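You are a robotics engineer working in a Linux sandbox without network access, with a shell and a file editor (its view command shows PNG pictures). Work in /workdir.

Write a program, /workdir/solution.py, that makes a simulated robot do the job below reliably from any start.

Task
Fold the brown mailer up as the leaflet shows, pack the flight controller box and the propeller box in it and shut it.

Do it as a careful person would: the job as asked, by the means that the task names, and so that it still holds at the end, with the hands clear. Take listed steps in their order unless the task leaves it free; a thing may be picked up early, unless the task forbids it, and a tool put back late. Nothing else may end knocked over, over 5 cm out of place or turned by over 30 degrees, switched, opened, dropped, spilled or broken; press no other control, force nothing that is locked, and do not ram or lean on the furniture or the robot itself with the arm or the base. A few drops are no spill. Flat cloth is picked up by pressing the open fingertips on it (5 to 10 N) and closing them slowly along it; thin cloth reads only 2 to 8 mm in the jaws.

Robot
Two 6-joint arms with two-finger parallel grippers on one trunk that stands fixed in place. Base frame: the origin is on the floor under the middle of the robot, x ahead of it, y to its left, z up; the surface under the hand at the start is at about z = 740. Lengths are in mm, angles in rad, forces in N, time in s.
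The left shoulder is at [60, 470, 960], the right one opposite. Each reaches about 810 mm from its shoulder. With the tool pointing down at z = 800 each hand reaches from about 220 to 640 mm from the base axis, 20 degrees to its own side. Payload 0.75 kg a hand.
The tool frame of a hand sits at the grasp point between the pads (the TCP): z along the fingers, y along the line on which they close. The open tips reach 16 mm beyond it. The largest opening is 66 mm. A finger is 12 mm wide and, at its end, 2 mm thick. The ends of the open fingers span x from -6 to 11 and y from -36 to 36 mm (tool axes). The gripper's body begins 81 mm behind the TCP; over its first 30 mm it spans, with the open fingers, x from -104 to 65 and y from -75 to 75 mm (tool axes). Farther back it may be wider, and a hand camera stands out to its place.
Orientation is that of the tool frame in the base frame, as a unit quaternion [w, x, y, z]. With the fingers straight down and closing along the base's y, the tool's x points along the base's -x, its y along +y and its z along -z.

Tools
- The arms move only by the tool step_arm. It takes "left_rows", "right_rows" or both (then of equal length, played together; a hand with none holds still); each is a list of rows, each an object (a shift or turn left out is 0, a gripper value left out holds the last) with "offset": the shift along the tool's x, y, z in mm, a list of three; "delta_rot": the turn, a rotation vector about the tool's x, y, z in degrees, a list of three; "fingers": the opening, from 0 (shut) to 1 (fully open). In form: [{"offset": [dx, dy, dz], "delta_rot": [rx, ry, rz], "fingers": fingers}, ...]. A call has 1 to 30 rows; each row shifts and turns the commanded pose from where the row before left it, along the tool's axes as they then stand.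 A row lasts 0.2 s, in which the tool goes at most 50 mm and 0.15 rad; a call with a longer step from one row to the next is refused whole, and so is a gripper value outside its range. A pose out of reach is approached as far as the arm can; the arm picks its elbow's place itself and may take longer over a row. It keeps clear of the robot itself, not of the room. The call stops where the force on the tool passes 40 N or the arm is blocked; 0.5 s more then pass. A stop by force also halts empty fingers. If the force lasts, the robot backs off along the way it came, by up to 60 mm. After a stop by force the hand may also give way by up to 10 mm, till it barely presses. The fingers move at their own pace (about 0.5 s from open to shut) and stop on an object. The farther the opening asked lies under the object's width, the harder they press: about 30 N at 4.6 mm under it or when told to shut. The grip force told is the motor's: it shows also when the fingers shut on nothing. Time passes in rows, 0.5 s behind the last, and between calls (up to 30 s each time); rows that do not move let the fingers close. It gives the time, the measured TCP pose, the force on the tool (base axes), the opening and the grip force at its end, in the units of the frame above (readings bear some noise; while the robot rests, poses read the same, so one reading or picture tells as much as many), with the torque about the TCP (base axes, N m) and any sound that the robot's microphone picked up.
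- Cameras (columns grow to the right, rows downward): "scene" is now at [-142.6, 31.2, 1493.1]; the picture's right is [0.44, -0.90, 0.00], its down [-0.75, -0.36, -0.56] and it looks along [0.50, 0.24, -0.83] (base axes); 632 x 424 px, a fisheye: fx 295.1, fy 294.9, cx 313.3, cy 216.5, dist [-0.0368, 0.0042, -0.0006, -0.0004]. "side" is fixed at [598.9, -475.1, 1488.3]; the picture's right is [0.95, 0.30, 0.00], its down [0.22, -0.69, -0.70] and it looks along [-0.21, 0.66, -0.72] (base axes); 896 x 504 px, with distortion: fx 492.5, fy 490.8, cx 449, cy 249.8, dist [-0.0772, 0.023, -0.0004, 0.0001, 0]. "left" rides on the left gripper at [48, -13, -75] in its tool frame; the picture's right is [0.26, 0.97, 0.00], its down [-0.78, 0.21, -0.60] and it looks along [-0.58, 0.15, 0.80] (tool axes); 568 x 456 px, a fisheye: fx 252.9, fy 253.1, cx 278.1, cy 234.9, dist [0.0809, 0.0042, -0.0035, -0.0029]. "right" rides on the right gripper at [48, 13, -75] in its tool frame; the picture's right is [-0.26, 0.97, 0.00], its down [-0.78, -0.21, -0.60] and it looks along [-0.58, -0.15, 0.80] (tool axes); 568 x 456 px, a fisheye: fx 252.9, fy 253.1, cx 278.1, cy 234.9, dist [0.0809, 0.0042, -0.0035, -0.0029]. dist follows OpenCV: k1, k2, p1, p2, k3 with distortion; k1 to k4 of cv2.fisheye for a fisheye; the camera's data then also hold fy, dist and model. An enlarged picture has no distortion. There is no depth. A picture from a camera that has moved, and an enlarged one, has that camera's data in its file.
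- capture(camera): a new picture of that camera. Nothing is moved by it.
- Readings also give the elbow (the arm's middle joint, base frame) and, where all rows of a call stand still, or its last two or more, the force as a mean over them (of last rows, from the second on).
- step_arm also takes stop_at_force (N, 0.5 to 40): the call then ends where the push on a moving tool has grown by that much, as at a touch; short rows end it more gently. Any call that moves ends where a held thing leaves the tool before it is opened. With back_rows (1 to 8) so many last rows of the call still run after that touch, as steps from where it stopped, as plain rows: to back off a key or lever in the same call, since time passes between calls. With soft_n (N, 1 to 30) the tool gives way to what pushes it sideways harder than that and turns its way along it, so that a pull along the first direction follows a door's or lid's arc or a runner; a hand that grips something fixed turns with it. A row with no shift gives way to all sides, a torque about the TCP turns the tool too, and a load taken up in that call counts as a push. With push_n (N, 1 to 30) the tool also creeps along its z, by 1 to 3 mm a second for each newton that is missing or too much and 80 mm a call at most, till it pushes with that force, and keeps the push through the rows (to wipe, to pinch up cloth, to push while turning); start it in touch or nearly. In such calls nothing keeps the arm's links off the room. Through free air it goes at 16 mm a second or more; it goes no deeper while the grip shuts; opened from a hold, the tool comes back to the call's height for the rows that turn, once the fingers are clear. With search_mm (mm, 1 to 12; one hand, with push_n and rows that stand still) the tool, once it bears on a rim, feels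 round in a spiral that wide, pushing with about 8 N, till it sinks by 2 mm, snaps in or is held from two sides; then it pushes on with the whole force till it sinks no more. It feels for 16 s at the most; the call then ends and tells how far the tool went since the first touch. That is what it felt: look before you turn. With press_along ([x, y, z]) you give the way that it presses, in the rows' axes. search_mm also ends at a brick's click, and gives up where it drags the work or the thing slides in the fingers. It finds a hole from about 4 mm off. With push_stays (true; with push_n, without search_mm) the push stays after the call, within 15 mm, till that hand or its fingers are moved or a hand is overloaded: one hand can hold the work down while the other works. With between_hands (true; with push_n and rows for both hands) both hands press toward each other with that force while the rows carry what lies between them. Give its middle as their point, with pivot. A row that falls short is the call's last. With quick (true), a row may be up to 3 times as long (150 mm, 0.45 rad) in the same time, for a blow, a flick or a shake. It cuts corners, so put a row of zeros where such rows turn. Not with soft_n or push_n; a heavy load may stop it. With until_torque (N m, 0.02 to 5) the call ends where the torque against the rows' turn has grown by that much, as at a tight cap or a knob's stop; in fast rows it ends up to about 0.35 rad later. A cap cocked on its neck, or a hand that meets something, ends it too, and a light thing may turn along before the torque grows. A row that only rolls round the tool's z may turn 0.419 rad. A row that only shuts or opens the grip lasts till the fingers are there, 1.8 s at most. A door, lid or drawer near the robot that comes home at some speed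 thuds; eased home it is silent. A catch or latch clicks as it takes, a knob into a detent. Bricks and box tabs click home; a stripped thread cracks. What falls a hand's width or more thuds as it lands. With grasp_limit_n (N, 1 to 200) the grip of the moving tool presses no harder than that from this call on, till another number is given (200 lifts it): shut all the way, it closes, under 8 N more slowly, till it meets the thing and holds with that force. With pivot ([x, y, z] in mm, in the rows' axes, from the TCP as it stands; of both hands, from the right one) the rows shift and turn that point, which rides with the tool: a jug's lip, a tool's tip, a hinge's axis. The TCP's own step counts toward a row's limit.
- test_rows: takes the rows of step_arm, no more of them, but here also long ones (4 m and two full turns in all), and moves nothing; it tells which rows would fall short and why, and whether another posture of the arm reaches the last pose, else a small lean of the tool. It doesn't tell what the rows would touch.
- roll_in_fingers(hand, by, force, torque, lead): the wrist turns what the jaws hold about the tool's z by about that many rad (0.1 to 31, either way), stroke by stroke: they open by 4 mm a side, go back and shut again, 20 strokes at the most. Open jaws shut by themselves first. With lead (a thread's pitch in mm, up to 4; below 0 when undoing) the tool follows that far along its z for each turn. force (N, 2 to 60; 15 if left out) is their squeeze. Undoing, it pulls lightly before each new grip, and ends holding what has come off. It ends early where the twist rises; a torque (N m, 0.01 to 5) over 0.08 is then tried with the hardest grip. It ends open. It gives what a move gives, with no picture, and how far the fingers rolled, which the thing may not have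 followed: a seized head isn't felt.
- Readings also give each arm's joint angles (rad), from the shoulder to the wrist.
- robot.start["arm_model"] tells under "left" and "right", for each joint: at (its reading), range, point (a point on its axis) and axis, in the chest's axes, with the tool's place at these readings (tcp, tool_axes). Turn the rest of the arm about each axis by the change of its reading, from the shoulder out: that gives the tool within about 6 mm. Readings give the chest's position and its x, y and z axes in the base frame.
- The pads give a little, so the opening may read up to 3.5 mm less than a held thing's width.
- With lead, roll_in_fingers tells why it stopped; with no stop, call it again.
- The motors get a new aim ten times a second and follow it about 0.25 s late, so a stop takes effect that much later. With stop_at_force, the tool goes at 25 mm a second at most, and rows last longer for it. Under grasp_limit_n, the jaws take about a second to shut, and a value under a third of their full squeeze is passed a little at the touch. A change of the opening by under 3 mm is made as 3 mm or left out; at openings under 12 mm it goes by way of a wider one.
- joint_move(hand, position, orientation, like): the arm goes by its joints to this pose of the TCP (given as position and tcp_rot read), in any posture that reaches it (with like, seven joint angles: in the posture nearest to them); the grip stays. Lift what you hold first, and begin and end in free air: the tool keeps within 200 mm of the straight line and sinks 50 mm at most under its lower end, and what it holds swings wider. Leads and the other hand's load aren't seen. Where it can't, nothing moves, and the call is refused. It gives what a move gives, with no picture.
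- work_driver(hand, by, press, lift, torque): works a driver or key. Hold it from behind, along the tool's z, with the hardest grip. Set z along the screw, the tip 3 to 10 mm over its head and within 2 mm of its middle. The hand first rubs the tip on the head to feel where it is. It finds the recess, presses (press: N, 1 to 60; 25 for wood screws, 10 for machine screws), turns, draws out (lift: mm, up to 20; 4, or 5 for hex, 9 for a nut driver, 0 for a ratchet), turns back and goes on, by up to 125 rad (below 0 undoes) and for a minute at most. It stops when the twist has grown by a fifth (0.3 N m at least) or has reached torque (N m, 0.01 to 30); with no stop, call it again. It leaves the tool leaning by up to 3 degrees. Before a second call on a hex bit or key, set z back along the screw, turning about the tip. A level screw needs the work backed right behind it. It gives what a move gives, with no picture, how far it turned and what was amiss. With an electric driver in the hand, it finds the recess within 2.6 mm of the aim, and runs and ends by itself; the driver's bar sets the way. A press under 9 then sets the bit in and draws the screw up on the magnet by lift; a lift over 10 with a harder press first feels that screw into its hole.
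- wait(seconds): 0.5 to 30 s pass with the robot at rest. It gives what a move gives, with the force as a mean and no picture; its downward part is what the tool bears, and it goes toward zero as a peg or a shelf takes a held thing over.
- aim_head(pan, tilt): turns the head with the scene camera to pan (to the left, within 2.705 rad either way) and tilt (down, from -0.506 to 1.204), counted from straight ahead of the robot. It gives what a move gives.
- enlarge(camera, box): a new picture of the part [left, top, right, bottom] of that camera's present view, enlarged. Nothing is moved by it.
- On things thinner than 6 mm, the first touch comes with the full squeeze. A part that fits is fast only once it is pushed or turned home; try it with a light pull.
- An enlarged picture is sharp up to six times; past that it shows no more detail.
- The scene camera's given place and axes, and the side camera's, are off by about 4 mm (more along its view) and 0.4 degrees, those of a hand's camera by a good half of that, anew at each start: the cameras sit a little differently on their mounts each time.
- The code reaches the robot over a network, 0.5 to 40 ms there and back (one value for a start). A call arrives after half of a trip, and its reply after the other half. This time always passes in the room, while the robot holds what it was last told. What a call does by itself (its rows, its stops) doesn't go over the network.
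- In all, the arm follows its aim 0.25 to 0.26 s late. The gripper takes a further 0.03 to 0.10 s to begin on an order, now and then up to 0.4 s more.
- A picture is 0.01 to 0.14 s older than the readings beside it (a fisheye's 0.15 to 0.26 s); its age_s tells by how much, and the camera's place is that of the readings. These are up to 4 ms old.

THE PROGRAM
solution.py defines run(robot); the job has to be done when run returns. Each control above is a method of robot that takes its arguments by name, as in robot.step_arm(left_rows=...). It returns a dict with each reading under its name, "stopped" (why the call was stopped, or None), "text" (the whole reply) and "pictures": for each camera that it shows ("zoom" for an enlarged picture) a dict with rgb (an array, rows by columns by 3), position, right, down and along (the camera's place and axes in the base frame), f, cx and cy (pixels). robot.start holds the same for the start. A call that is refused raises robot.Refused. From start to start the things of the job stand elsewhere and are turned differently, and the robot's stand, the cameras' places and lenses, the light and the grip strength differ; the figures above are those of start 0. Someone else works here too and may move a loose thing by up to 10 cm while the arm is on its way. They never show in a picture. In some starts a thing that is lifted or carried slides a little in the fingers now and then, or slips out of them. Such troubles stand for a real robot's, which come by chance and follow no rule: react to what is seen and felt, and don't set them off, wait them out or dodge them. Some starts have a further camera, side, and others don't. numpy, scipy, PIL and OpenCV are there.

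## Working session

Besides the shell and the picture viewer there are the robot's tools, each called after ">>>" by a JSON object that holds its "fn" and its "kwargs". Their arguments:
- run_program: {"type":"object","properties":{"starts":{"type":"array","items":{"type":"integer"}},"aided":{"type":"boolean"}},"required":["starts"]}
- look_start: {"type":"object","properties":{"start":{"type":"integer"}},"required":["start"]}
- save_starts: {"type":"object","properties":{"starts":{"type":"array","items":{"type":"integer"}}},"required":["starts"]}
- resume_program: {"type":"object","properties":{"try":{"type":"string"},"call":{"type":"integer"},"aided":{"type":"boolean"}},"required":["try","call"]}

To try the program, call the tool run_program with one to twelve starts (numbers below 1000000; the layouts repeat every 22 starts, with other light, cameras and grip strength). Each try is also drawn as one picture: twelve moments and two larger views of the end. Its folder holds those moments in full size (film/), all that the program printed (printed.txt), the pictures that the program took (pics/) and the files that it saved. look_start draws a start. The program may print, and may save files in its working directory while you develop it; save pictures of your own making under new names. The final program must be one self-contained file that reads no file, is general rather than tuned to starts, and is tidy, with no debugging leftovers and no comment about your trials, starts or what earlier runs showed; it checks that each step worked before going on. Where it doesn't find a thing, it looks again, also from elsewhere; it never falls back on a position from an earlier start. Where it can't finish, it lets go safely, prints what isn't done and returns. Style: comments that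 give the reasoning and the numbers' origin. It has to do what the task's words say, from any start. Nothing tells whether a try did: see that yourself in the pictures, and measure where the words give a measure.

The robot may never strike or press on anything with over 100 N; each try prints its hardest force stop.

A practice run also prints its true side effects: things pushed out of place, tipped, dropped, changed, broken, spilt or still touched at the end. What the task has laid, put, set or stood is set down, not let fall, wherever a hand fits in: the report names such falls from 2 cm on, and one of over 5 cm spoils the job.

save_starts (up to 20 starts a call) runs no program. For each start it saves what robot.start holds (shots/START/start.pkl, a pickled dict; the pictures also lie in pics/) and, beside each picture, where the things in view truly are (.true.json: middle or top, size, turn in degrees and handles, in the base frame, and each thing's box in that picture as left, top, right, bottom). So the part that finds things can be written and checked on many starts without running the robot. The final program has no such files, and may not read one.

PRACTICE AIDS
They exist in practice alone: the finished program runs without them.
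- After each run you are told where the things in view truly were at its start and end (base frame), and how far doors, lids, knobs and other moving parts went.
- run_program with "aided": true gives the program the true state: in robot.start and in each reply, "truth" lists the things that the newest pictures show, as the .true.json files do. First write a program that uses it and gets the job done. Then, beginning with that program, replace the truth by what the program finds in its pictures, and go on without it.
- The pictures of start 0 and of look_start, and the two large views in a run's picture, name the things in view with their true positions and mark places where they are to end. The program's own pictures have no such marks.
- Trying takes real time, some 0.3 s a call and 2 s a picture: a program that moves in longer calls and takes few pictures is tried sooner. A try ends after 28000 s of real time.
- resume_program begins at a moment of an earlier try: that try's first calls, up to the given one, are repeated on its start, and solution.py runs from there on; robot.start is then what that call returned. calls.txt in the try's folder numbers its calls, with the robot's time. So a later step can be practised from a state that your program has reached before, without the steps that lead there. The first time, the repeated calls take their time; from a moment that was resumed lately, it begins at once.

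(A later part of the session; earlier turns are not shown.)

```bash
cd /workdir; cat src/c_card.py src/d_eyes.py
```

```text
# ---------------------------------------------------------------------------------------------
# The mailer. Its frame has the origin on the table under the middle of the base, x to the right,
# y toward the lid and z up. The outlines were measured in enlarged pictures of the flat blank.
# ---------------------------------------------------------------------------------------------
CARD = 2.8                                  # thickness; the creases lie in its middle
WALL_Y, EAR_X, SIDE_X, WING_X = 56.5, 90.0, 93.3, 82.3     # creases on the flat blank
LID_Y, FLAP_Y, TOP_X, INNER_X = 119.4, 229.0, 156.4, 163.1
EAR_END, INNER_END, WING_END, FLAP_END = 142.5, 224.0, 136.0, 286.0
HEIGHT = LID_Y - WALL_Y


class Panel:
    """A flat piece of the blank: the panel that it hangs on, its crease and its outline."""

    def __init__(self, parent, crease_at, outward, outline):
        self.parent, self.pivot = parent, vec(*crease_at, CARD / 2)
        self.axis = np.cross(vec(*outward, 0), Z)       # a positive turn folds it up and inward
        self.outline = np.array(outline, float)


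def blank():
    def mirrored(half):
        return half + [(-x, y) for x, y in reversed(half)]

    panels = {
        "base": Panel(None, (0, 0), (0, 0), mirrored([(SIDE_X, -WALL_Y), (SIDE_X, WALL_Y)])),
        "front": Panel("base", (0, -WALL_Y), (0, -1), mirrored(
            [(3, -109.9), (7, -112.4), (10, -LID_Y), (EAR_X, -LID_Y), (EAR_X, -WALL_Y)])),
        "back": Panel("base", (0, WALL_Y), (0, 1), mirrored([(EAR_X, WALL_Y), (EAR_X, LID_Y)])),
        "lid": Panel("back", (0, LID_Y), (0, 1), mirrored([(WING_X, LID_Y), (WING_X, FLAP_Y)])),
        "flap": Panel("lid", (0, FLAP_Y), (0, 1), mirrored(
            [(77.5, FLAP_Y), (77.5, 262), (75.7, 271), (70.5, 279), (62.7, 284), (53.5, FLAP_END)])),
    }
    ear = [(EAR_X, 59.8), (138.5, 59.8), (EAR_END, 64), (EAR_END, 101.7), (117, 115.8), (EAR_X, 117.5)]
    inner = [(INNER_X, 54), (INNER_END, 51.2), (INNER_END, 40), (227.3, 38), (227.3, 20), (INNER_END, 18.5)]
    wing = [(WING_X, 122.5), (92, 124), (102, 129.5), (115, 141), (127, 155), (WING_END, 168.5),
            (WING_END, 203.5), (WING_X, 222.5)]
    for side, s in (("left", -1), ("right", 1)):
        def add(name, parent, x, outline):
            panels[f"{side} {name}"] = Panel(parent, (s * x, 0), (s, 0), [(s * u, v) for u, v in outline])

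        add("front ear", "front", EAR_X, [(x, -y) for x, y in ear])
        add("back ear", "back", EAR_X, ear)
        add("outer", "base", SIDE_X, [(SIDE_X, -58), (TOP_X, -58), (TOP_X, 58), (SIDE_X, 58)])
        add("top", side + " outer", TOP_X, [(TOP_X, -54.2), (INNER_X, -54.2), (INNER_X, 54.2), (TOP_X, 54.2)])
        add("inner", side + " top", INNER_X, inner + [(x, -y) for x, y in reversed(inner)])
        add("wing", "lid", WING_X, wing)
    return panels


PANELS = blank()
CREASES = [name for name in PANELS if name != "base"]


def carried_by(name):
    return [name] + [far for child in CREASES if PANELS[child].parent == name for far in carried_by(child)]


CARRIED = {name: carried_by(name) for name in CREASES}      # the panels that turn with each crease


class Mailer:
    """Where the mailer lies and how far each crease is folded."""

    def __init__(self, x, y, heading, angles=None):
        self.origin, self.heading = vec(x, y, TABLE), heading   # heading: where its x axis points
        self.angles = dict.fromkeys(CREASES, 0.0) | (angles or {})

    @property
    def axes(self):
        return about(Z, self.heading)

    def local(self, place):
        return self.axes.T @ (place - self.origin)

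    def pose(self, place, axes, gap=None, force=(0, 0, 0)):
        """A waypoint that is given in the mailer's frame."""
        frame = self.axes
        return Pose(self.origin + frame @ place, frame @ axes, gap, frame @ np.array(force, float))

    def panel_frames(self):
        """For each panel the rotation and shift that take it from the flat blank to the base frame."""
        frames = {"base": (self.axes, self.origin)}
        for name in CREASES:
            panel = PANELS[name]
            rotation, shift = frames[panel.parent]
            fold = about(panel.axis, self.angles[name])
            frames[name] = rotation @ fold, shift + rotation @ (panel.pivot - fold @ panel.pivot)
        return frames

    def corners(self):
        """Each panel's outline in the base frame."""
        return {name: np.c_[PANELS[name].outline, np.full(len(PANELS[name].outline), CARD / 2)] @ rotation.T + shift
                for name, (rotation, shift) in self.panel_frames().items()}

# ---------------------------------------------------------------------------------------------
# Seeing. The mailer's outline is fitted to the edges in the pictures. While the blank lies flat it
# also serves as a target that calibrates the joints and the cameras' mounts.
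# ---------------------------------------------------------------------------------------------
# Spread of the unknowns: per arm six joint zeros and the camera's mount (shift, turn), then the
# head camera's mount. The joint zeros make up the "2 to 6 degrees" of the robot's description.
ARM_SPREAD = np.r_[0.03, 0.01, 0.01, 0.07, 0.03, 0.07, [2.5] * 3, [0.003] * 3]
SETUP_SPREAD = np.r_[ARM_SPREAD, ARM_SPREAD, [5.0] * 3, [0.007] * 3]
PICTURE_SPREAD = np.r_[[0.3] * 3, [0.001] * 3]          # what is left unexplained in a single picture


class View:
    """A picture with its lens, and the pose that its camera truly had."""

    def __init__(self, picture, arm=None, reading=None):
        self.picture, self.arm = picture, arm
        self.q = arm.read_joints(reading) if arm else None
        self.read_tool = arm.read_pose(reading) if arm else None
        self.rgb = gaussian_filter(picture["rgb"].astype(np.float32), (0.7, 0.7, 0))
        self.warmth = self.rgb[..., 0] - self.rgb[..., 2]      # the card is orange, the room grey
        self.light = self.rgb.mean(axis=2)
        self.columns = slice(24, 30) if arm is None else slice(0, 12) if arm.side < 0 else slice(12, 24)

    def locate(self, setup, slack=np.zeros(6)):
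        """Set the camera's pose; returns how it moves (shift, turn) with each unknown of the setup."""
        told = self.picture
        place, axes = np.array(told["position"]), np.array([told["right"], told["down"], told["along"]]).T
        own = setup[self.columns]
        if self.arm is None:
            place, axes, moves = place + own[:3], turn(own[3:]) @ axes, np.eye(6)
        else:
            read_tip, read_tool = self.read_tool
            tip, tool, jacobian, _ = self.arm.chain(self.q + own[:6])
            place = tip + tool @ (read_tool.T @ (place - read_tip) + own[6:9])
            axes = tool @ turn(own[9:]) @ read_tool.T @ axes
            jacobian[:3] += np.cross(jacobian[3:].T, place - tip).T
            moves = np.hstack([jacobian, np.kron(np.eye(2), tool)])
        self.place, self.axes = place + slack[:3], turn(slack[3:]) @ axes
        return moves

    def project(self, points):
        told = self.picture
        x, y, z = np.moveaxis((points - self.place) @ self.axes, -1, 0)
        if told.get("model") == "fisheye":
            radius = np.hypot(x, y) + 1e-9
            angle = np.arctan2(radius, z)
            scale = angle * np.polyval(np.r_[told["dist"][::-1], 1], angle ** 2) / radius
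        else:
            scale = 1 / np.maximum(z, 1e-3)
        return np.stack([told["cx"] + told["f"] * x * scale,
                         told["cy"] + told.get("fy", told["f"]) * y * scale], axis=-1)

    def shows(self, pixels, border=4):
        height, width = self.light.shape
        return np.all((pixels > border) & (pixels < vec(width, height) - 1 - border), axis=-1)

    @staticmethod
    def sample(image, pixels):
        return map_coordinates(image, [pixels[..., 1], pixels[..., 0]], order=1, mode="nearest")

    def from_above(self, corner, size, step):
        """The colours on a level plane as a map, rows along x and columns along y, from `corner` on."""
        cells = np.indices((int(size[0] / step), int(size[1] / step), 1))[..., 0]
        pixels = self.project(corner + step * np.moveaxis(cells, 0, -1))
        colours = np.dstack([self.sample(self.rgb[..., k], pixels) for k in range(3)])
        return colours * self.shows(pixels, 0)[..., None]


def inside(outline, points, margin=0.0):
    """Which points lie within the outline's convex hull, or up to `margin` outside it."""
    hull = cv2.convexHull(outline.astype(np.float32))[:, 0]
    sides = np.roll(hull, -1, axis=0) - hull
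    normals = np.c_[sides[:, 1], -sides[:, 0]] / np.linalg.norm(sides, axis=1)[:, None]
    return (points @ normals.T - np.sum(hull * normals, axis=1)).max(axis=-1) < margin


def rim_points(panel, spacing=5.0):
    """Points along a panel's outline on the flat blank, with the direction out of the panel at each."""
    points, normals = [], []
    corners = panel.outline
    sense = np.sign(cv2.contourArea(corners.astype(np.float32), oriented=True))
    for a, b in zip(corners, np.roll(corners, -1, axis=0)):
        count = int(np.linalg.norm(b - a) / spacing) if np.linalg.norm(b - a) > 8 else 0
        for share in (np.arange(count) + 0.5) / max(count, 1):
            points.append(vec(*(a + share * (b - a)), CARD / 2))
            normals.append(sense * np.cross(unit(vec(*(b - a), 0)), Z))
    return np.array(points), np.array(normals)


RIMS = {name: rim_points(panel) for name, panel in PANELS.items()}


def depth_of_card(frames, eye, points):
    """For the ray from the eye through each point: at what multiple of that way it first meets card."""
    nearest = np.full(len(points), np.inf)
    for name, (rotation, shift) in frames.items():
        start, rays = (eye - shift) @ rotation, (points - eye) @ rotation
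        share = (CARD / 2 - start[2]) / (rays[:, 2] + 1e-12)
        hit = (share > 0) & inside(PANELS[name].outline, start[:2] + share[:, None] * rays[:, :2], 0.3)
        nearest = np.where(hit, np.minimum(nearest, share), nearest)
    return nearest


class Edges:
    """The parts of the mailer's outline that a view should show, and where the picture has them."""

    def __init__(self, mailer, view, names=PANELS):
        frames = mailer.panel_frames()
        owner, points, outward, across = [], [], [], []
        for name in names:
            rotation, shift = frames[name]
            owner += [name] * len(RIMS[name][0])
            points.append(RIMS[name][0] @ rotation.T + shift)
            outward.append(RIMS[name][1] @ rotation.T)
            across.append(np.tile(rotation[:, 2], (len(points[-1]), 1)))
        points, outward, across = map(np.vstack, (points, outward, across))
        # Of the two corners of a card's edge, the one that lies farther out is its silhouette.
        sight = points - view.place
        distance = np.linalg.norm(sight, axis=1)
        out = np.cross(np.cross(outward, across), sight)
        out *= (np.sign(np.sum(out * outward, axis=1)) / np.linalg.norm(out, axis=1))[:, None]
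        points = points + across * np.sign(np.sum(out * across, axis=1))[:, None] * CARD / 2
        # An edge shows if what lies just beyond it is the room, or other card well behind it.
        beyond = (depth_of_card(frames, view.place, points + 2.5 * out) - 1) * distance
        hidden = (depth_of_card(frames, view.place, points - 1.0 * out) - 1) * distance < -12
        pixels = view.project(points)
        keep = (beyond > 12) & ~hidden & view.shows(pixels)
        self.view, self.owner = view, np.array(owner)[keep]
        self.points, self.pixels, self.on_card = points[keep], pixels[keep], np.isfinite(beyond[keep])
        along = view.project(self.points + np.cross(outward, across)[keep]) - self.pixels
        normals = np.c_[along[:, 1], -along[:, 0]] / np.linalg.norm(along, axis=1)[:, None]
        outwards = np.sum(normals * (view.project(self.points + out[keep]) - self.pixels), axis=1)
        self.normals, self.scale = normals * np.sign(outwards)[:, None], np.abs(outwards)   # px per mm

    def contrast(self, reach):
        """Edge strength across each edge point, every half pixel up to `reach` pixels either way, and
        whether the robot, which is nearly black, is in the way there."""
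        steps = np.arange(-reach - 3, reach + 3.01, 0.5)
        probes = self.pixels[:, None] + steps[None, :, None] * self.normals[:, None]
        warmth, light = View.sample(self.view.warmth, probes), View.sample(self.view.light, probes)
        strength = warmth[:, 4:-8] - warmth[:, 8:-4]
        strength[self.on_card] = 1.5 * np.abs(light[:, 4:-8] - light[:, 8:-4])[self.on_card]
        dark = np.minimum(light[:, 12:], light[:, :-12]) < 45
        return steps[6:-6], strength * ~dark, dark

    def search(self, reach_mm):
        """The offset in pixels of the best edge near each point, and whether there is one."""
        reach = np.clip(reach_mm * self.scale, 2.5, 40)
        steps, strength, _ = self.contrast(int(np.ceil(reach.max(initial=3))))
        nearness = np.maximum(0, 1 - 0.35 * (steps / reach[:, None]) ** 2) * (np.abs(steps) <= reach[:, None])
        rows, best = np.arange(len(reach)), np.clip(np.argmax(strength * nearness, axis=1), 1, len(steps) - 2)
        before, peak, after = (strength[rows, best + k] for k in (-1, 0, 1))
        fine = np.clip((before - after) / np.minimum(before - 2 * peak + after, -1e-6), -2, 2) / 4
        return steps[best] + fine, (peak > 9) & (peak >= before) & (peak >= after)


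def fit(mailer, views, setup, setup_weight, spread, reaches):
    """Least-squares fit of the mailer, and of the setup if its weight (inverse covariance) is given, to
    the edges in the views. spread is how far off each of x, y, heading and the creases may be at first.
    Returns the mailer, the setup, its new weight and the share of the outline that was found."""
    start = np.r_[setup, mailer.origin[:2], mailer.heading, [mailer.angles[c] for c in CREASES],
                  np.zeros(6 * len(views))]
    first_slack = len(start) - 6 * len(views)
    prior = np.diag(np.r_[np.full(30, 1e-7), spread, np.tile(PICTURE_SPREAD, len(views))] ** -2.0)
    if setup_weight is not None:
        prior[:30, :30] = setup_weight
    state = start.copy()
    for reach in reaches:
        mailer = Mailer(*state[30:33], dict(zip(CREASES, state[33:first_slack])))
        frames, blocks, offsets, widths, tally = mailer.panel_frames(), [], [], [], []
        for k, view in enumerate(views):
            slack = slice(first_slack + 6 * k, first_slack + 6 * k + 6)
            moves = view.locate(state[:30], state[slack])
            edges = Edges(mailer, view)
            offset, found = edges.search(reach)
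            # pull: how the edge moves across itself in the picture as its point moves in space
            pull = np.stack([np.sum((view.project(edges.points + 0.1 * axis) - edges.pixels) * edges.normals, axis=1)
                             for axis in (X, Y, Z)], axis=1) / 0.1
            block = np.zeros((len(pull), len(state)))
            block[:, slack] = -np.hstack([pull, np.cross(edges.points - view.place, pull)])
            block[:, view.columns] = block[:, slack] @ moves
            block[:, 30:32] = pull[:, :2]
            block[:, 32] = np.radians(np.cross(edges.points - mailer.origin, pull)[:, 2])
            for column, crease in enumerate(CREASES, 33):
                rotation, shift = frames[crease]
                lever = edges.points - (rotation @ PANELS[crease].pivot + shift)
                swing = np.radians(np.cross(lever, pull) @ (rotation @ PANELS[crease].axis))
                block[:, column] = swing * np.isin(edges.owner, CARRIED[crease])
            blocks.append(block[found])
            offsets.append(offset[found])
            widths.append(np.maximum(0.6, reach * edges.scale[found] / 5))
            clear = ~edges.contrast(1)[2].any(axis=1) & ~edges.on_card
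            tally.append((found & (np.abs(offset) < 1 + edges.scale))[clear])
        block, offset, width = np.vstack(blocks), np.concatenate(offsets), np.concatenate(widths)
        change = np.zeros(len(state))
        for _ in range(6):                  # Cauchy weights keep false edges from pulling
            weight = 1 / (width ** 2 + (offset - block @ change) ** 2) / 2
            normal = prior + (block.T * weight) @ block
            change = np.linalg.solve(normal, prior @ (start - state) + block.T @ (weight * offset))
        state = state + change
    mailer = Mailer(*state[30:33], dict(zip(CREASES, state[33:first_slack])))
    tally = np.concatenate(tally)
    return mailer, state[:30], np.linalg.inv(np.linalg.inv(normal)[:30, :30]), tally.sum() / (len(tally) + 10)


MAP_CORNER, MAP_SIZE, MAP_STEP = vec(-150, -450, TABLE + CARD), (1150, 1250), 4.0


def warmth_map(view):
    """How orange the table looks from above, whatever the brightness, and where it is in sight."""
    colours = view.from_above(MAP_CORNER, MAP_SIZE, MAP_STEP)
    return (colours[..., 0] - colours[..., 2]) / (colours.sum(axis=2) + 30), colours.mean(axis=2) > 45


def spot(mailer, view, shades, headings):
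    """A first guess at the mailer's place: where its silhouette best covers what is card-coloured."""
    (warmth, seen), (grey, orange), half = warmth_map(view), shades, 80
    card = (np.clip(2 * (warmth - grey) / (orange - grey) - 1, -1, 1) * seen).astype(np.float32)
    best = (-np.inf, None)
    for heading in headings:
        shape = np.zeros((2 * half + 1, 2 * half + 1), np.uint8)
        for corners in Mailer(*mailer.origin[:2], heading, mailer.angles).corners().values():
            rays = corners - view.place
            cells = (view.place + rays * (MAP_CORNER[2] - view.place[2]) / rays[:, 2:] - mailer.origin) / MAP_STEP + half
            cv2.fillPoly(shape, [np.round(cells[:, 1::-1]).astype(np.int32)], 1)
        pattern = 2.0 * shape - cv2.dilate(shape, np.ones((13, 13)))
        score = cv2.matchTemplate(card, pattern.astype(np.float32), cv2.TM_CCORR)
        if score.max() > best[0]:
            cell = np.array(np.unravel_index(score.argmax(), score.shape))
            best = score.max(), Mailer(*(MAP_CORNER[:2] + MAP_STEP * (cell + half)), heading, mailer.angles)
    return best[1]


def scan(mailer, view, crease, angles):
    """Of these angles of one crease, the one at which the picture best shows the edges that go with it."""
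    scores = []
    for angle in angles:
        edges = Edges(Mailer(*mailer.origin[:2], mailer.heading, mailer.angles | {crease: angle}), view)
        _, strength, dark = edges.contrast(2)
        scores.append(np.sum((np.minimum(strength.max(axis=1), 30) - 12) * ~dark.any(axis=1)))
    return angles[int(np.argmax(scores))]


class Eyes:
    """Takes pictures and keeps the calibration and the estimate of the mailer up to date."""

    def __init__(self, hands):
        self.hands, self.robot = hands, hands.robot
        self.setup, self.weight = np.zeros(30), np.diag(SETUP_SPREAD ** -2.0)
        self.mailer = self.shades = None
        # The head stays turned this way, so that its camera's error stays the same.
        self.robot.aim_head(pan=0.2, tilt=0.95)
        hands.wait(1)
        self.wide = View(self.robot.capture(camera="scene")["pictures"]["scene"])

    def head_view(self, place, half):
        """An enlarged picture that reaches `half` mm to each side of a place."""
        self.wide.locate(self.setup)
        middle = self.wide.project(place)
        reach = half * self.wide.picture["f"] / np.linalg.norm(place - self.wide.place)
        size = self.wide.light.shape[::-1]
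        box = np.r_[np.clip(middle - reach, 0, size), np.clip(middle + reach, 0, size)]
        view = View(self.robot.enlarge(camera="scene", box=[int(k) for k in box])["pictures"]["zoom"])
        view.locate(self.setup)
        return view

    def hand_view(self, arm):
        view = View(self.robot.capture(camera=arm.name)["pictures"][arm.name], arm, self.hands.reading)
        view.locate(self.setup)
        return view

    def find_blank(self):
        """Look for the flat blank all over the work area. Returns whether its outline was seen."""
        view = self.head_view(vec(400, 150, TABLE), 370)
        # The light may have any cast, so the table's and the card's colour are taken from the work area.
        warmth, seen = (image[95:190, 60:250] for image in warmth_map(view))
        self.shades = np.percentile(warmth[seen], [25, 93])
        guess = spot(Mailer(370, 150, 0), view, self.shades, range(-180, 180, 3))
        self.mailer, _, _, share = fit(guess, [view], self.setup, self.weight,
                                       np.r_[20, 20, 5, np.full(len(CREASES), 0.01)], (12, 8, 5, 3, 2))
        self.mailer.angles = dict.fromkeys(CREASES, 0.0)
        return share > 0.35

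    def calibrate(self, views):
        """Learn the setup from views of the flat blank. Returns whether they agreed with each other."""
        mailer, setup, weight, share = fit(self.mailer, views, self.setup, self.weight,
                                           np.r_[8, 8, 2, np.full(len(CREASES), 0.01)],
                                           (25, 16, 10, 6, 4, 2.5, 2))
        trace("calibrate", share, mailer.origin, mailer.heading, setup[:6] * 1e3, setup[12:18] * 1e3)
        if share > 0.55:
            self.mailer, self.setup, self.weight = Mailer(*mailer.origin[:2], mailer.heading), setup, weight
            self.hands.left.zero, self.hands.right.zero = setup[:6], setup[12:18]
        return share > 0.55

    def look(self, expected=None, view=None):
        """See where the mailer lies now, for it may have slid or been moved, and how far the creases
        that have just been worked on are from the angles expected of them."""
        expected = expected or {}
        known = self.mailer
        guess = Mailer(*known.origin[:2], known.heading, known.angles | expected)
        middle, half = (vec(0, 70, 0), 320) if guess.angles["back"] < 20 else (vec(0, 20, 60), 250)
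        mailer, share = self.match(guess, view or self.head_view(known.origin + known.axes @ middle, half), expected)
        trace("look", share, mailer.origin[:2], mailer.heading, ' '.join(f'{ab(c)}={a:.0f}' for c, a in mailer.angles.items() if abs(a) > 2.5), D.told())
        if share < 0.35:
            raise Snag("the mailer is not seen")
        self.mailer = mailer

    def match(self, guess, view, loose):
        spread = np.r_[20, 20, 5, [15 if c in loose else 4 if guess.angles[c] else 1e-6 for c in CREASES]]
        placed = spot(guess, view, self.shades, guess.heading + np.arange(-45, 46, 3))
        results = []
        for mailer in (guess, placed):
            rough = fit(mailer, [view], self.setup, None, np.r_[20, 20, 5, np.full(len(CREASES), 1e-6)], (12, 8, 5))[0]
            mailer = Mailer(*rough.origin[:2], rough.heading, guess.angles)
            for crease in loose:
                mailer.angles[crease] = scan(mailer, view, crease, np.arange(-29.5, 125, 4))
            mailer, _, _, share = fit(mailer, [view], self.setup, None, spread, (5, 3, 2))
            mailer.angles = {c: a if guess.angles[c] else 0.0 for c, a in mailer.angles.items()}
            results.append((mailer, share))
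        return max(results, key=lambda result: result[1])
```

```bash
cd /workdir; cat src/e_work.py
```

```text
# ---------------------------------------------------------------------------------------------
# Working on the mailer. Places are given in its frame and written for the right hand; the left
# hand mirrors them. A stance is (azimuth, lean, spin) as in attitude().
# ---------------------------------------------------------------------------------------------
# Both hands reach all of the blank here, and it stays on the table and clear of the battery packs.
HOME = Mailer(372, 84, -90)
AWAY = (400, -50, 240), (-30, 10, -90)      # where a hand waits, out of the head camera's view
LOOKOUT = (200, -20, 200), (0, 25, -90)      # from here a hand's camera sees all of the mailer
BESIDE = (235, 0, 120)                      # here a hand can turn any way without touching the standing lid
# Poses from which the hand cameras see the blank with all joints of the wrist turned differently.
SURVEY = (((150, 0, 120), (-30, 5, 0)), ((110, -10, 65), (-20, 35, 85)), ((130, 60, 90), (10, 30, 40)),
          ((120, 20, 75), (-70, 25, -90)), ((110, 40, 70), (15, 48, -100)), ((110, 90, 80), (-35, 25, -150)))
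ON_SIDE_PANEL, ASTRIDE_WALL = (0, 20, -90), (-86, 22, -85)      # stances that clear the standing walls and lid
# Places on the blank, well inside a panel, where a fingertip can press.
PRESS_SPOTS = np.array([(side * x, y, 0.0) for side in (-1, 1) for x, y in (
    (125, -25), (125, 0), (125, 25), (192, 0), (60, 0), (0, -85), (60, -88), (0, 88), (60, 88), (0, 170), (50, 170))])


class Worker:
    def __init__(self, hands, eyes):
        self.hands, self.eyes = hands, eyes
        self.left, self.right = self.arms = hands.left, hands.right
        self.short = 0.0                    # how far short of HOME the flat blank has to stay

    @property
    def mailer(self):
        return self.eyes.mailer

    def at(self, arm, place, stance, gap=0.0, force=(0, 0, 0), finger=0, frame=None):
        """A waypoint. With finger = +1 or -1, place is that of the fingertip on that side of the tool's
        y axis, not of the middle between the two."""
        mirror = vec(arm.side, 1, 1)
        axes = attitude(*stance) if isinstance(stance, tuple) else stance
        place = np.array(place, float) - finger * axes[:, 1] * gap / 2
        axes = mirror[:, None] * axes * vec(1, arm.side, 1)
        return (frame or self.mailer).pose(place * mirror, axes, gap, np.array(force, float) * mirror)

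    def tip(self, arm, finger=0):
        """Where the hand, or one fingertip, truly is, in the terms of at()."""
        place, axes = self.hands.where(arm)
        mirror = vec(arm.side, 1, 1)
        return self.mailer.local(place + finger * arm.side * axes[:, 1] * self.hands.gap(arm) / 2) * mirror

    def go(self, arm, path, step=32.0, free=False):
        return self.hands.move({arm: path}, step, trim=[arm] if free else [])

    def stance_now(self, arm):
        """The tool axes that the hand was last told, in the terms of at()."""
        return vec(arm.side, 1, 1)[:, None] * (self.mailer.axes.T @ arm.true_pose(arm.q)[1]) * vec(1, arm.side, 1)

    def leave(self, arm, *places):
        """Draw the hand back by way of these places to its own side, without turning it."""
        axes, gap = self.stance_now(arm), self.hands.gap(arm)
        self.go(arm, [self.at(arm, place, axes, gap) for place in (*places, BESIDE)], 24, free=True)

    def come(self, arm, stance, gap, *places):
        """Turn the hand while it is beside the mailer, then bring it in by way of these places."""
        self.go(arm, [self.at(arm, place, stance, gap) for place in (BESIDE, *places)], 28, free=True)

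    def go_away(self, *arms):
        self.hands.move({arm: [self.at(arm, *AWAY, OPEN, frame=HOME)] for arm in arms}, trim=arms)

    def draw_back(self):
        """After a snag the hands let go of the card, back out along their fingers and go aside."""
        for arm in sorted(self.arms, key=lambda arm: -arm.force[2]):    # a holding hand is the last to go
            (place, axes), gap = self.hands.where(arm), min(OPEN, self.hands.gap(arm) + 8)
            if self.tip(arm)[0] > 300:
                continue
            way = [Pose(place - back * axes[:, 2] + 0.2 * back * Z, axes, gap) for back in (0, 10, 40, 70, 95)]
            for _ in range(3):
                try:
                    self.go(arm, [pose for pose in way if arm.joints_for(pose.place, axes) is not None] or way, 10)
                    self.go(arm, [Pose(*self.hands.where(arm))], free=True)
                    self.go(arm, [self.at(arm, (*BESIDE[:2], max(BESIDE[2], self.tip(arm)[2])), AWAY[1], gap)], 20, free=True)
                    break
                except Snag:
                    way = way[2:] or way
        self.go_away(*self.arms)

    def look(self, expected=None):
        """Look at the mailer with the head camera, and if need be again with the hands away or from a hand."""
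        for elsewhere in (None, None, self.right, self.left):
            try:
                if elsewhere:
                    self.go(elsewhere, [self.at(elsewhere, *LOOKOUT, OPEN, frame=HOME)], free=True)
                    self.hands.wait(0.6)
                self.eyes.look(expected, elsewhere and self.eyes.hand_view(elsewhere))
                return
            except Snag:
                self.go_away(*self.arms)
        raise Trouble("the mailer is no longer seen")

    def persist(self, what, step, expected, done, tries=3):
        """Take a step, look at the creases that it works on, and take it again until it is seen to be done."""
        for attempt in range(tries):
            if done(self.mailer.angles):
                return
            trace("--", what, attempt)
            self.align(14, 6.5)
            try:
                outcome = step(attempt)
            except Snag as snag:
                outcome = None
                print(f"{what}: {snag}")
                trace("SNAG", snag)
                check("snag")
                self.draw_back()
            self.look(outcome or expected)
        if not done(self.mailer.angles):
            raise Trouble(f"{what} did not work in {tries} tries")

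    def survey(self):
        """Find the blank and calibrate both arms on it."""
        for _ in range(3):
            self.go_away(*self.arms)
            if not self.eyes.find_blank():
                continue
            views = [self.eyes.head_view(self.mailer.origin + self.mailer.axes @ vec(0, 70, 0), 250)]
            for place, stance in SURVEY:
                self.hands.move({arm: [self.at(arm, place, stance, OPEN, frame=HOME)] for arm in self.arms},
                                trim=self.arms)
                self.hands.wait(0.6)        # the arm settles, and a picture is up to 0.26 s old
                views += [self.eyes.hand_view(arm) for arm in self.arms]
            if self.eyes.calibrate(views):
                return
        raise Trouble("the flat mailer was not found")

    def align(self, near=8, square=2.5):
        """Bring the mailer to HOME unless it is within so many mm and degrees of it."""
        wanted = None
        for _ in range(10):
            start, angles = self.mailer, self.mailer.angles
            flat = angles["back"] < 20
            if flat and wanted is not None and 8 < (wanted - start.origin)[0] < 30:
                self.short = min(30, HOME.origin[0] - start.origin[0] + 2)      # the flap has met the leaflet's stand
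            shift, swing = HOME.origin - flat * self.short * X - start.origin, wrap(HOME.heading - start.heading)
            trace("align", shift, swing)
            if np.linalg.norm(shift) < near and abs(swing) < square:
                return
            wanted = start.origin + shift if np.linalg.norm(shift) < 35 else None
            shift, swing = shift * min(1, 90 / np.linalg.norm(shift)), np.clip(swing, -30, 30)
            locked = [arm for arm in self.arms if angles[arm.name + " outer"] > 82]
            try:
                if angles["flap"] > 20 or not locked and max(angles["left outer"], angles["right outer"]) > 10:
                    return                  # there is nothing to take it by
                elif locked:
                    self.drag(locked[0], shift, swing)
                else:
                    self.slide(shift, swing)
            except Snag as snag:
                trace("SNAG", snag)
                self.draw_back()
            self.go_away(*self.arms)
            self.look()
            near, square = min(near, 8), min(square, 2.5)
        if np.linalg.norm(shift) > 30 or abs(swing) > 8:
            raise Trouble("the mailer does not slide into reach")

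    def slide(self, shift, swing):
        """Rubber grips card better than card grips the table, so the blank follows two fingertips that press
        on it far apart. Once a wall stands they press on the side panels."""
        start = self.mailer

        def carried(spot, share):
            return start.origin + share * shift + spot @ about(Z, start.heading + share * swing).T

        if start.angles["back"] < 20:
            stances = {arm: attitude(-120 * arm.side, 28, 180) for arm in self.arms}
            spots = {arm: PRESS_SPOTS[np.argmin(np.linalg.norm(carried(PRESS_SPOTS, 0.5) - wish, axis=1))]
                     for arm, wish in ((self.left, vec(385, 245, TABLE)), (self.right, vec(385, -35, TABLE)))}
        else:
            stances = {arm: self.at(arm, Z, ON_SIDE_PANEL).axes for arm in self.arms}
            spots = {arm: 145 * arm.side * X for arm in self.arms}
            self.hands.move({arm: [self.at(arm, BESIDE, ON_SIDE_PANEL)] for arm in self.arms}, trim=self.arms)

        def poses(share, height, lead=dict.fromkeys(self.arms, 0), rows=1):
            return {arm: [Pose(carried(spots[arm], share) + height * Z + lead[arm], stances[arm], 0)] * rows
                    for arm in self.arms}

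        self.hands.move(poses(0, 60))
        self.hands.move(poses(0, 10), 16, trim=self.arms)
        self.hands.move(poses(0, 10, rows=7), push_n=6)
        self.hands.move(poses(0.5, 10), 4, push_n=6)
        self.hands.move(poses(1, 10), 4, push_n=6)
        # The soft arms trail by up to 25 mm. They make that up, and are eased before they lift.
        lag = {arm: (carried(spots[arm], 1) - self.hands.where(arm)[0]) * vec(1, 1, 0) for arm in self.arms}
        self.hands.move(poses(1, 10, lag, rows=2), 4, push_n=6)
        self.hands.move(poses(1, 10), 8, push_n=6)
        self.hands.move(poses(1, 80), 12, trim=self.arms)
        self.eyes.mailer = Mailer(*(start.origin + shift)[:2], start.heading + swing, start.angles)

    def drag(self, arm, shift, swing):
        """Take the mailer by a locked side wall and draw it over the table."""
        start, grip = self.mailer, (EAR_X, -10, 42)
        self.come(arm, ASTRIDE_WALL, 40, (150, -10, 100), (EAR_X, -10, 90))
        self.go(arm, [self.at(arm, grip, ASTRIDE_WALL, 40)], 10)
        self.hands.move({arm: [self.at(arm, grip, ASTRIDE_WALL)] * 6}, grasp_limit_n=30)
        self.eyes.mailer = Mailer(*(start.origin + shift)[:2], start.heading + swing, start.angles)
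        self.go(arm, [self.at(arm, grip, ASTRIDE_WALL)], 5)
        self.go(arm, [self.at(arm, grip, ASTRIDE_WALL, 40)] * 4)
        self.leave(arm, (EAR_X, -10, 90), (150, -10, 100))

    def hold(self, arm, x, y, stance, gap=0, newtons=18, level=CARD):
        """Press the card down with the fingertips, which hover 10 mm over the spot."""
        self.go(arm, [self.at(arm, (x, y, level + 1), stance, gap, (0, 0, -8))], 5)
        touch = self.tip(arm)
        trace("hold", touch)
        if abs(touch[2] - level - 1) > 5:
            raise Snag("the holding hand did not come down on the card")
        self.go(arm, [self.at(arm, touch, stance, gap, -newtons * Z)])
```

```bash
cd /workdir; cat src/f_fold.py
```

```text
PRYING = (0, 11, -90)                       # the lean keeps the inner finger off the card
CREASE_MOMENT = 0.95                        # N mm per mm of length that a crease takes while it is folded


class Folder(Worker):
    """The folding steps. A crease springs back by four tenths of the angle that it was bent to, so
    walls and ears are folded nearly flat for a few seconds and then stand square by themselves."""

    def pry(self, arm, crease, reach, degrees, attempt):
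        """Raise a flat panel, which ends `reach` mm beyond its crease. No finger gets under
        it, so the outer fingertip stands on the table, pushes against the panel's edge and takes it along by
        friction. Too light a foot climbs the edge, too heavy a one sticks to the table: attempts differ."""
        down, push = ((3, 7), (5, 9), (2, 6), (7, 11))[attempt % 4]

        def pose(radius, angle, force, lift=0.0):
            return self.at(arm, crease + radius * (X * cos(angle) + Z * sin(angle)) + lift * Z, PRYING, 50, force, -1)

        self.go(arm, [pose(reach + 8, 0, 0 * Z, 40), pose(reach + 8, 0, 0 * Z, 11)], 16, free=True)
        self.go(arm, [pose(reach + 8, 0, -4 * Z)], 4)
        crease = vec(crease[0], crease[1], self.tip(arm, -1)[2])
        self.go(arm, [pose(reach + 8, 0, -down * Z - 2 * X), pose(reach, 0, -down * Z - push * X)], 3)
        trace("edge", crease[2], self.tip(arm, -1) - reach * X - crease)
        radius = self.tip(arm, -1)[0] - crease[0]
        self.go(arm, [pose(radius, a, Z - np.interp(degrees - a, (-6, 12), (0, 5)) * (X * cos(a) + Z * sin(a)))
                      for a in (0, 3, *np.linspace(8, degrees, 8))], 7)
        self.go(arm, [pose(reach + 22, a, 0 * Z) for a in (degrees - 5, 25)], 16, free=True)

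    def raise_wall(self, wall):
        """The left hand folds the front or the back wall over while the right one holds the blank.
        One fingertip keeps the blank from turning only if it stands roughly in line with the push."""
        arm, holder, end, low = self.left, self.right, 1 if wall == "back" else -1, (0, 60, -90)
        if wall == "back":
            # The lid goes on from this wall, so the hand turns along and keeps it between its fingers.
            stances = {0: low, 25: (3, 71, -68), 60: (9, 77, -28), 100: (33, 63, 28), 130: (55, 49, 50), 165: (60, 47, 51)}
            holding, way_in, near, far = (-72, 39, 42), [(170, -20, 80), (50, -15, 45)], (70, 145), (20, -20)
            handle, crease, reach = "left wing", vec(WING_X, 176, 0), WING_END - WING_X
        else:
            stances = {0: low, 30: (-12, 64, -125), 60: (-22, 58, -158), 125: (-25, 56, -160), 160: (-26, 51, -161)}
            holding, way_in, near, far = (-86, 20, 94), [(170, 5, 100), (45, 5, 90)], (38, 2), (38, 34)
            handle, crease, reach = "left front ear", vec(EAR_X, -76, 0), EAR_END - EAR_X

        def behind(angle, x, radius, load):
            """The lower finger behind the wall. Past 134 degrees the ears' roots bear on the base."""
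            along, inward = vec(0, end * cos(angle), sin(angle)), vec(0, -end * sin(angle), cos(angle))
            place = vec(x, end * WALL_Y, 0) + radius * along + np.interp(angle, (0, 45), (2, -2)) * inward
            gap = OPEN if wall == "back" else np.interp(angle, (100, 130), (OPEN, 30))
            force = CREASE_MOMENT * 180 / radius * inward - np.interp(angle, (125, 158), (0, 13)) * Z
            return self.at(arm, place, blend(angle, stances), gap, load * force, finger=-1)

        def swing(start, stop, x, loads, radius=53):
            count = int(abs(stop - start) / 9) + 2
            self.go(arm, [behind(angle, x, radius, load) for angle, load
                          in zip(np.linspace(start, stop, count), np.linspace(*loads, count))], 12)

        def step_back():
            self.go(holder, [self.at(holder, (*spot, 16), holding, span) for spot in (self.tip(holder)[:2], far)], 16, free=True)
            self.hold(holder, *far, holding, span)

        def lift_handle():
            self.come(holder, holding, span, *way_in, (*near, 13))
            self.hold(holder, *near, holding, span)
            self.come(arm, PRYING, 50)
            for attempt in range(5):
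                self.pry(arm, crease, reach, 50, attempt)
                self.go(arm, [self.at(arm, (180, crease[1], 40), PRYING, 50, finger=-1)], 20, free=True)
                self.eyes.look({handle: 15})
                if self.mailer.angles[handle] > 10:
                    return
            raise Snag(f"the {handle} does not come off the table")

        # The lower finger slips under a pried panel like a spatula. It would wedge under the wall itself, so
        # it first lifts the wall by that panel, and goes further in once the wall stays ajar.
        span, ajar = 0 if wall == "back" else 56, self.mailer.angles[wall]
        if ajar > 22:
            self.come(holder, holding, span, *way_in, (*far, 13))
            self.hold(holder, *far, holding, span)
            ajar = min(ajar - 12, 70)
            self.come(arm, blend(ajar, stances), OPEN)
            self.go(arm, [behind(ajar, x, 53, 0) for x in (185, 66)], 16, free=True)
        elif wall == "back":
            lift_handle()
            step_back()
            self.go(arm, [self.at(arm, (160, 180, 14), low, OPEN, finger=-1)], 20, free=True)
            self.go(arm, [self.at(arm, (x, 180, z), low, OPEN, finger=-1) for x, z in ((145, 5), (108, 5), (92, 7), (74, 13))], 8)
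            check("in")
            swing(8, 96, 74, (1, 1), 123)
            check("96")
            swing(85, 40, 78, (0.5, 0), 123)
            ajar = 36
            self.go(arm, [behind(ajar, 165, 123, 0), behind(ajar, 165, 53, 0), behind(ajar, 66, 53, 0)], 16, free=True)
        else:
            lift_handle()
            self.go(arm, [self.at(arm, (160, -100, 14), low, OPEN, finger=-1)], 20, free=True)
            self.go(arm, [self.at(arm, place, low, OPEN, finger=-1)
                          for place in ((150, -100, 5), (125, -104, 5), (100, -107, 6), (76, -108, 7))], 8)
            swing(10, 80, 79, (1, 1))
            check("75")
            swing(70, 20, 82, (0.5, 0))
            # The pried ear would dig into the card beside the base like a pawl, so it is bent back flat.
            self.go(arm, [behind(*spot, 0) for spot in ((15, 170, 53), (80, 170, 42), (80, 130, 42))], 16, free=True)
            self.go(arm, [behind(angle, 130, 38, -0.4) for angle in (60, 45, 30, 15, 6, 6)], 8)
            check("flat")
            self.go(arm, [behind(*spot, 0) for spot in ((35, 140, 40), (35, 170, 45), (8, 170, 53))], 16, free=True)
            ajar = 12
            self.go(arm, [behind(8, 110, 53, 0), behind(ajar, 66, 53, 0)], 10, free=True)
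            step_back()
        check("behind")
        swing(ajar + 8, 110, 66, (0.6, 1))
        check('110')
        swing(115, 158, 66, (1, 1))
        self.hands.wait(10)
        check("158")
        swing(150, 75, 66, (0.7, 0))
        self.go(arm, [behind(70, 190, 53, 0)])
        self.leave(arm)
        self.leave(holder, (*far, 13), *way_in[::-1])

    def raise_walls(self):
        for wall, loose in (("back", {"lid": -10, "left wing": 15}), ("front", {"left front ear": 1, "right front ear": -5})):
            self.persist(f"raising the {wall} wall", lambda attempt: self.raise_wall(wall), {wall: 88} | loose,
                         lambda angles: angles[wall] > 72)
            D.stage(wall)

    def fold_ear(self, arm, wall):
        """Shut fingers come in low from the side and take the ear round until it nearly meets its wall."""
        end = 1 if wall == "back" else -1
        stances = {"back": {20: (8, 56, -22), 95: (-3, 51, -19), 170: (-20, 55, -33)},
                   "front": {20: (-8, 56, -35), 95: (0, 51, -25), 170: (21, 55, -19)}}[wall]
        height = 22                         # low down, where the wall gives least
        root = vec(EAR_X, end * (WALL_Y + height / np.tan(np.radians(max(60, self.mailer.angles[wall])))), height)

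        def pose(angle, radius=42, load=0, lift=0):
            along, inward = vec(cos(angle), -end * sin(angle), 0), vec(-sin(angle), -end * cos(angle), 0)
            place = root + radius * along + np.interp(angle, (90, 150), (-4, 0)) * inward + lift * Z
            return self.at(arm, place, blend(angle, stances), 0, load * CREASE_MOMENT * 58 / radius * inward)

        self.go(arm, [pose(10, 72, lift=20), pose(-25, 72, lift=14), pose(-48, 66, lift=8), pose(-48, lift=6)], 20, free=True)
        self.go(arm, [pose(angle, load=1) for angle in range(-30, 171, 10)], 10)
        self.hands.wait(1)
        self.go(arm, [pose(angle) for angle in (150, 130, 110, 90, 70)] + [pose(40, 60), pose(25, 72, lift=20)], 14)

    def fold_ears_on(self, arm):
        holder, beside = self.hands.other(arm), ON_SIDE_PANEL
        self.come(holder, beside, 0, (180, 0, 35), (140, 0, 13))
        self.hold(holder, 140, 0, beside, newtons=20)
        self.come(arm, (8, 56, -22), 0, (190, 50, 50))
        for wall in ("back", "front"):
            if self.mailer.angles[f"{arm.name} {wall} ear"] < 78:
                self.fold_ear(arm, wall)
        self.leave(arm)
        if arm is self.right:
            self.stand_walls(arm)
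        self.leave(holder, (143, 0, 15), (180, 0, 35))

    def fold_ears(self):
        for arm in self.arms:
            ears = {f"{arm.name} {wall} ear": 92 for wall in ("back", "front")}
            wanted = dict.fromkeys(ears, 78) | ({"back": 81, "front": 81} if arm is self.right else {})
            self.persist(f"folding the {arm.name} ears in", lambda attempt: self.fold_ears_on(arm),
                         {"front": 86, "back": 86} | ears, lambda angles: all(angles[c] >= wanted[c] for c in wanted))

    def stand_walls(self, arm):
        """A worked crease stays anywhere within 17 degrees, and folding the ears has pushed the walls to
        the outer end of that range. There the ears would stand in the way of the side walls' tops."""
        def pose(place, stance):
            return self.at(arm, place, stance, 0, force=(0, 0, 0))

        stance = (18, 56, -20)
        self.come(arm, stance, 0, (165, 135, 105))
        lid = self.mailer.angles["lid"]
        self.go(arm, [pose(vec(120, WALL_Y + 3, 0) + HEIGHT * vec(0, cos(a), sin(a)) + 66 * vec(0, cos(a + lid), sin(a + lid)), stance)
                      for a in (54, 70, 82, 91, 91, 80)] + [pose((165, 85, 125), stance)], 10)
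        self.leave(arm)
        self.come(arm, PRYING, 0, (110, -92, 90))
        self.go(arm, [pose((60, y, z), PRYING) for y, z in ((-92, 80), (-92, 48), (-59, 48), (-59, 48), (-72, 48), (-75, 90))], 10)
        self.leave(arm, (150, -60, 110))

    def roll_side(self, arm, attempt):
        """Raise the outer wall, roll the inner one over the ears and pinch the two together."""
        holder, holding = self.hands.other(arm), (0, 8, 55)
        stances = {65: (8, 50, -90), 110: (8, 45, -90), 150: (3, 35, -90), 180: (-25, 21, -90), 210: (-66, 21, -89),
                   240: (-82, 22, -88), 270: ASTRIDE_WALL}
        clicks = self.hands.clicks
        self.come(holder, holding, 0, (170, -15, 100), (40, -15, 90), (40, -10, 13))
        self.hold(holder, 40, -10, holding, newtons=17)

        def pose(angle, finger, radius=42, load=1):
            """A fingertip behind the inner wall, which has turned by this angle in all."""
            outer, stance = np.clip(angle - 35, 0, 90), blend(angle, stances)
            place = vec(SIDE_X, 0, CARD / 2)
            for length, toward in ((HEIGHT, outer), (INNER_X - TOP_X, (outer + angle) / 2), (radius, angle), (2, angle - 90)):
                place += length * vec(cos(toward), 0, sin(toward))
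            force = load * (1.2 if outer < 90 else CREASE_MOMENT * 108 / radius) * vec(-sin(angle), 0, cos(angle))
            behind_wall = (place[0] - SIDE_X - np.interp(angle, (170, 200), (16, 3))) / attitude(*stance)[0, 1]
            return self.at(arm, place, stance, OPEN if angle < 130 else min(OPEN, behind_wall), force, finger)

        self.come(arm, PRYING, 50)
        if self.mailer.angles[arm.name + " outer"] < 18:
            for tried in range(attempt, attempt + 4):
                self.pry(arm, vec((TOP_X + INNER_X) / 2, 0, 0), INNER_END - (TOP_X + INNER_X) / 2, 62, tried)
                self.go(arm, [self.at(arm, (265, 0, 45), PRYING, 50, finger=-1)], 20, free=True)
                self.eyes.look({arm.name + " inner": 15})
                if self.mailer.angles[arm.name + " inner"] + self.mailer.angles[arm.name + " top"] > 8:
                    break
            # The outer finger slips under the pried wall and lifts the whole side.
            self.go(arm, [pose(8, -1, 85, 0)], 20, free=True)
            self.go(arm, [pose(8, -1, 52, 0)] + [pose(angle, -1) for angle in range(16, 127, 10)], 9)
            check("126")
            self.go(arm, [pose(angle, -1, 42, 0) for angle in (105, 85, 65, 48)] + [pose(40, -1, 95, 0)], 16)
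        # Now the inner finger rolls it, while the outer one keeps the outer wall from springing back.
        self.go(arm, [self.at(arm, (x, 0, z), stances[65], OPEN, finger=1) for x, z in ((235, 130), (235, 80), (200, 78))], 20, free=True)
        radii = {70: (36,), 130: (24,), 190: (22,), 232: (51,), 265: (35,)}
        self.go(arm, [pose(angle, 1, *blend(angle, radii)) for angle in range(70, 191, 10)], 9)
        check("190")
        self.go(arm, [pose(angle, 1, *blend(angle, radii)) for angle in range(197, 233, 7)], 5)
        check("232")
        self.go(arm, [pose(angle, 1, *blend(angle, radii)) for angle in range(235, 266, 5)], 3)
        check("265")

        def pinch(height, gap, push=0):
            return self.at(arm, (EAR_X, 0, height), stances[270], gap, -push * Z)

        for push in (14, 18, 22):
            self.hands.move({arm: [pinch(33, 0)] * 5}, grasp_limit_n=30)
            self.hands.move({arm: [pinch(33, 0), pinch(28, 0, push - 2), pinch(16, 0, push)]}, 3, grasp_limit_n=push / 2 + 2)
            check("down")
            self.hands.move({arm: [pinch(20, 0), pinch(20, 24), pinch(20, 24)]}, grasp_limit_n=30)
            if self.hands.clicks >= clicks + 2:
                break
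            self.go(arm, [pinch(33, 18)], 8)
        self.leave(arm, (EAR_X, -10, 90), (150, -20, 110))
        self.leave(holder, (40, -10, 15), (40, -15, 90), (170, -15, 100))
        if self.hands.clicks == clicks:
            raise Snag("the tabs did not click")
        self.mailer.angles |= {f"{arm.name} {part}": angle for part, angle in
                               (("top", 80), ("inner", 100), ("front ear", 90), ("back ear", 90))}
        return {arm.name + " outer": 90}

    def roll_sides(self):
        for arm in self.arms:
            outer, top, inner = (f"{arm.name} {part}" for part in ("outer", "top", "inner"))
            self.persist(f"locking the {arm.name} side wall", lambda attempt: self.roll_side(arm, attempt),
                         {outer: 45, inner: 50, top: 40},
                         lambda angles: angles[outer] > 82 and angles[top] + angles[inner] > 160, tries=4)
            D.stage("roll_" + arm.name)
```

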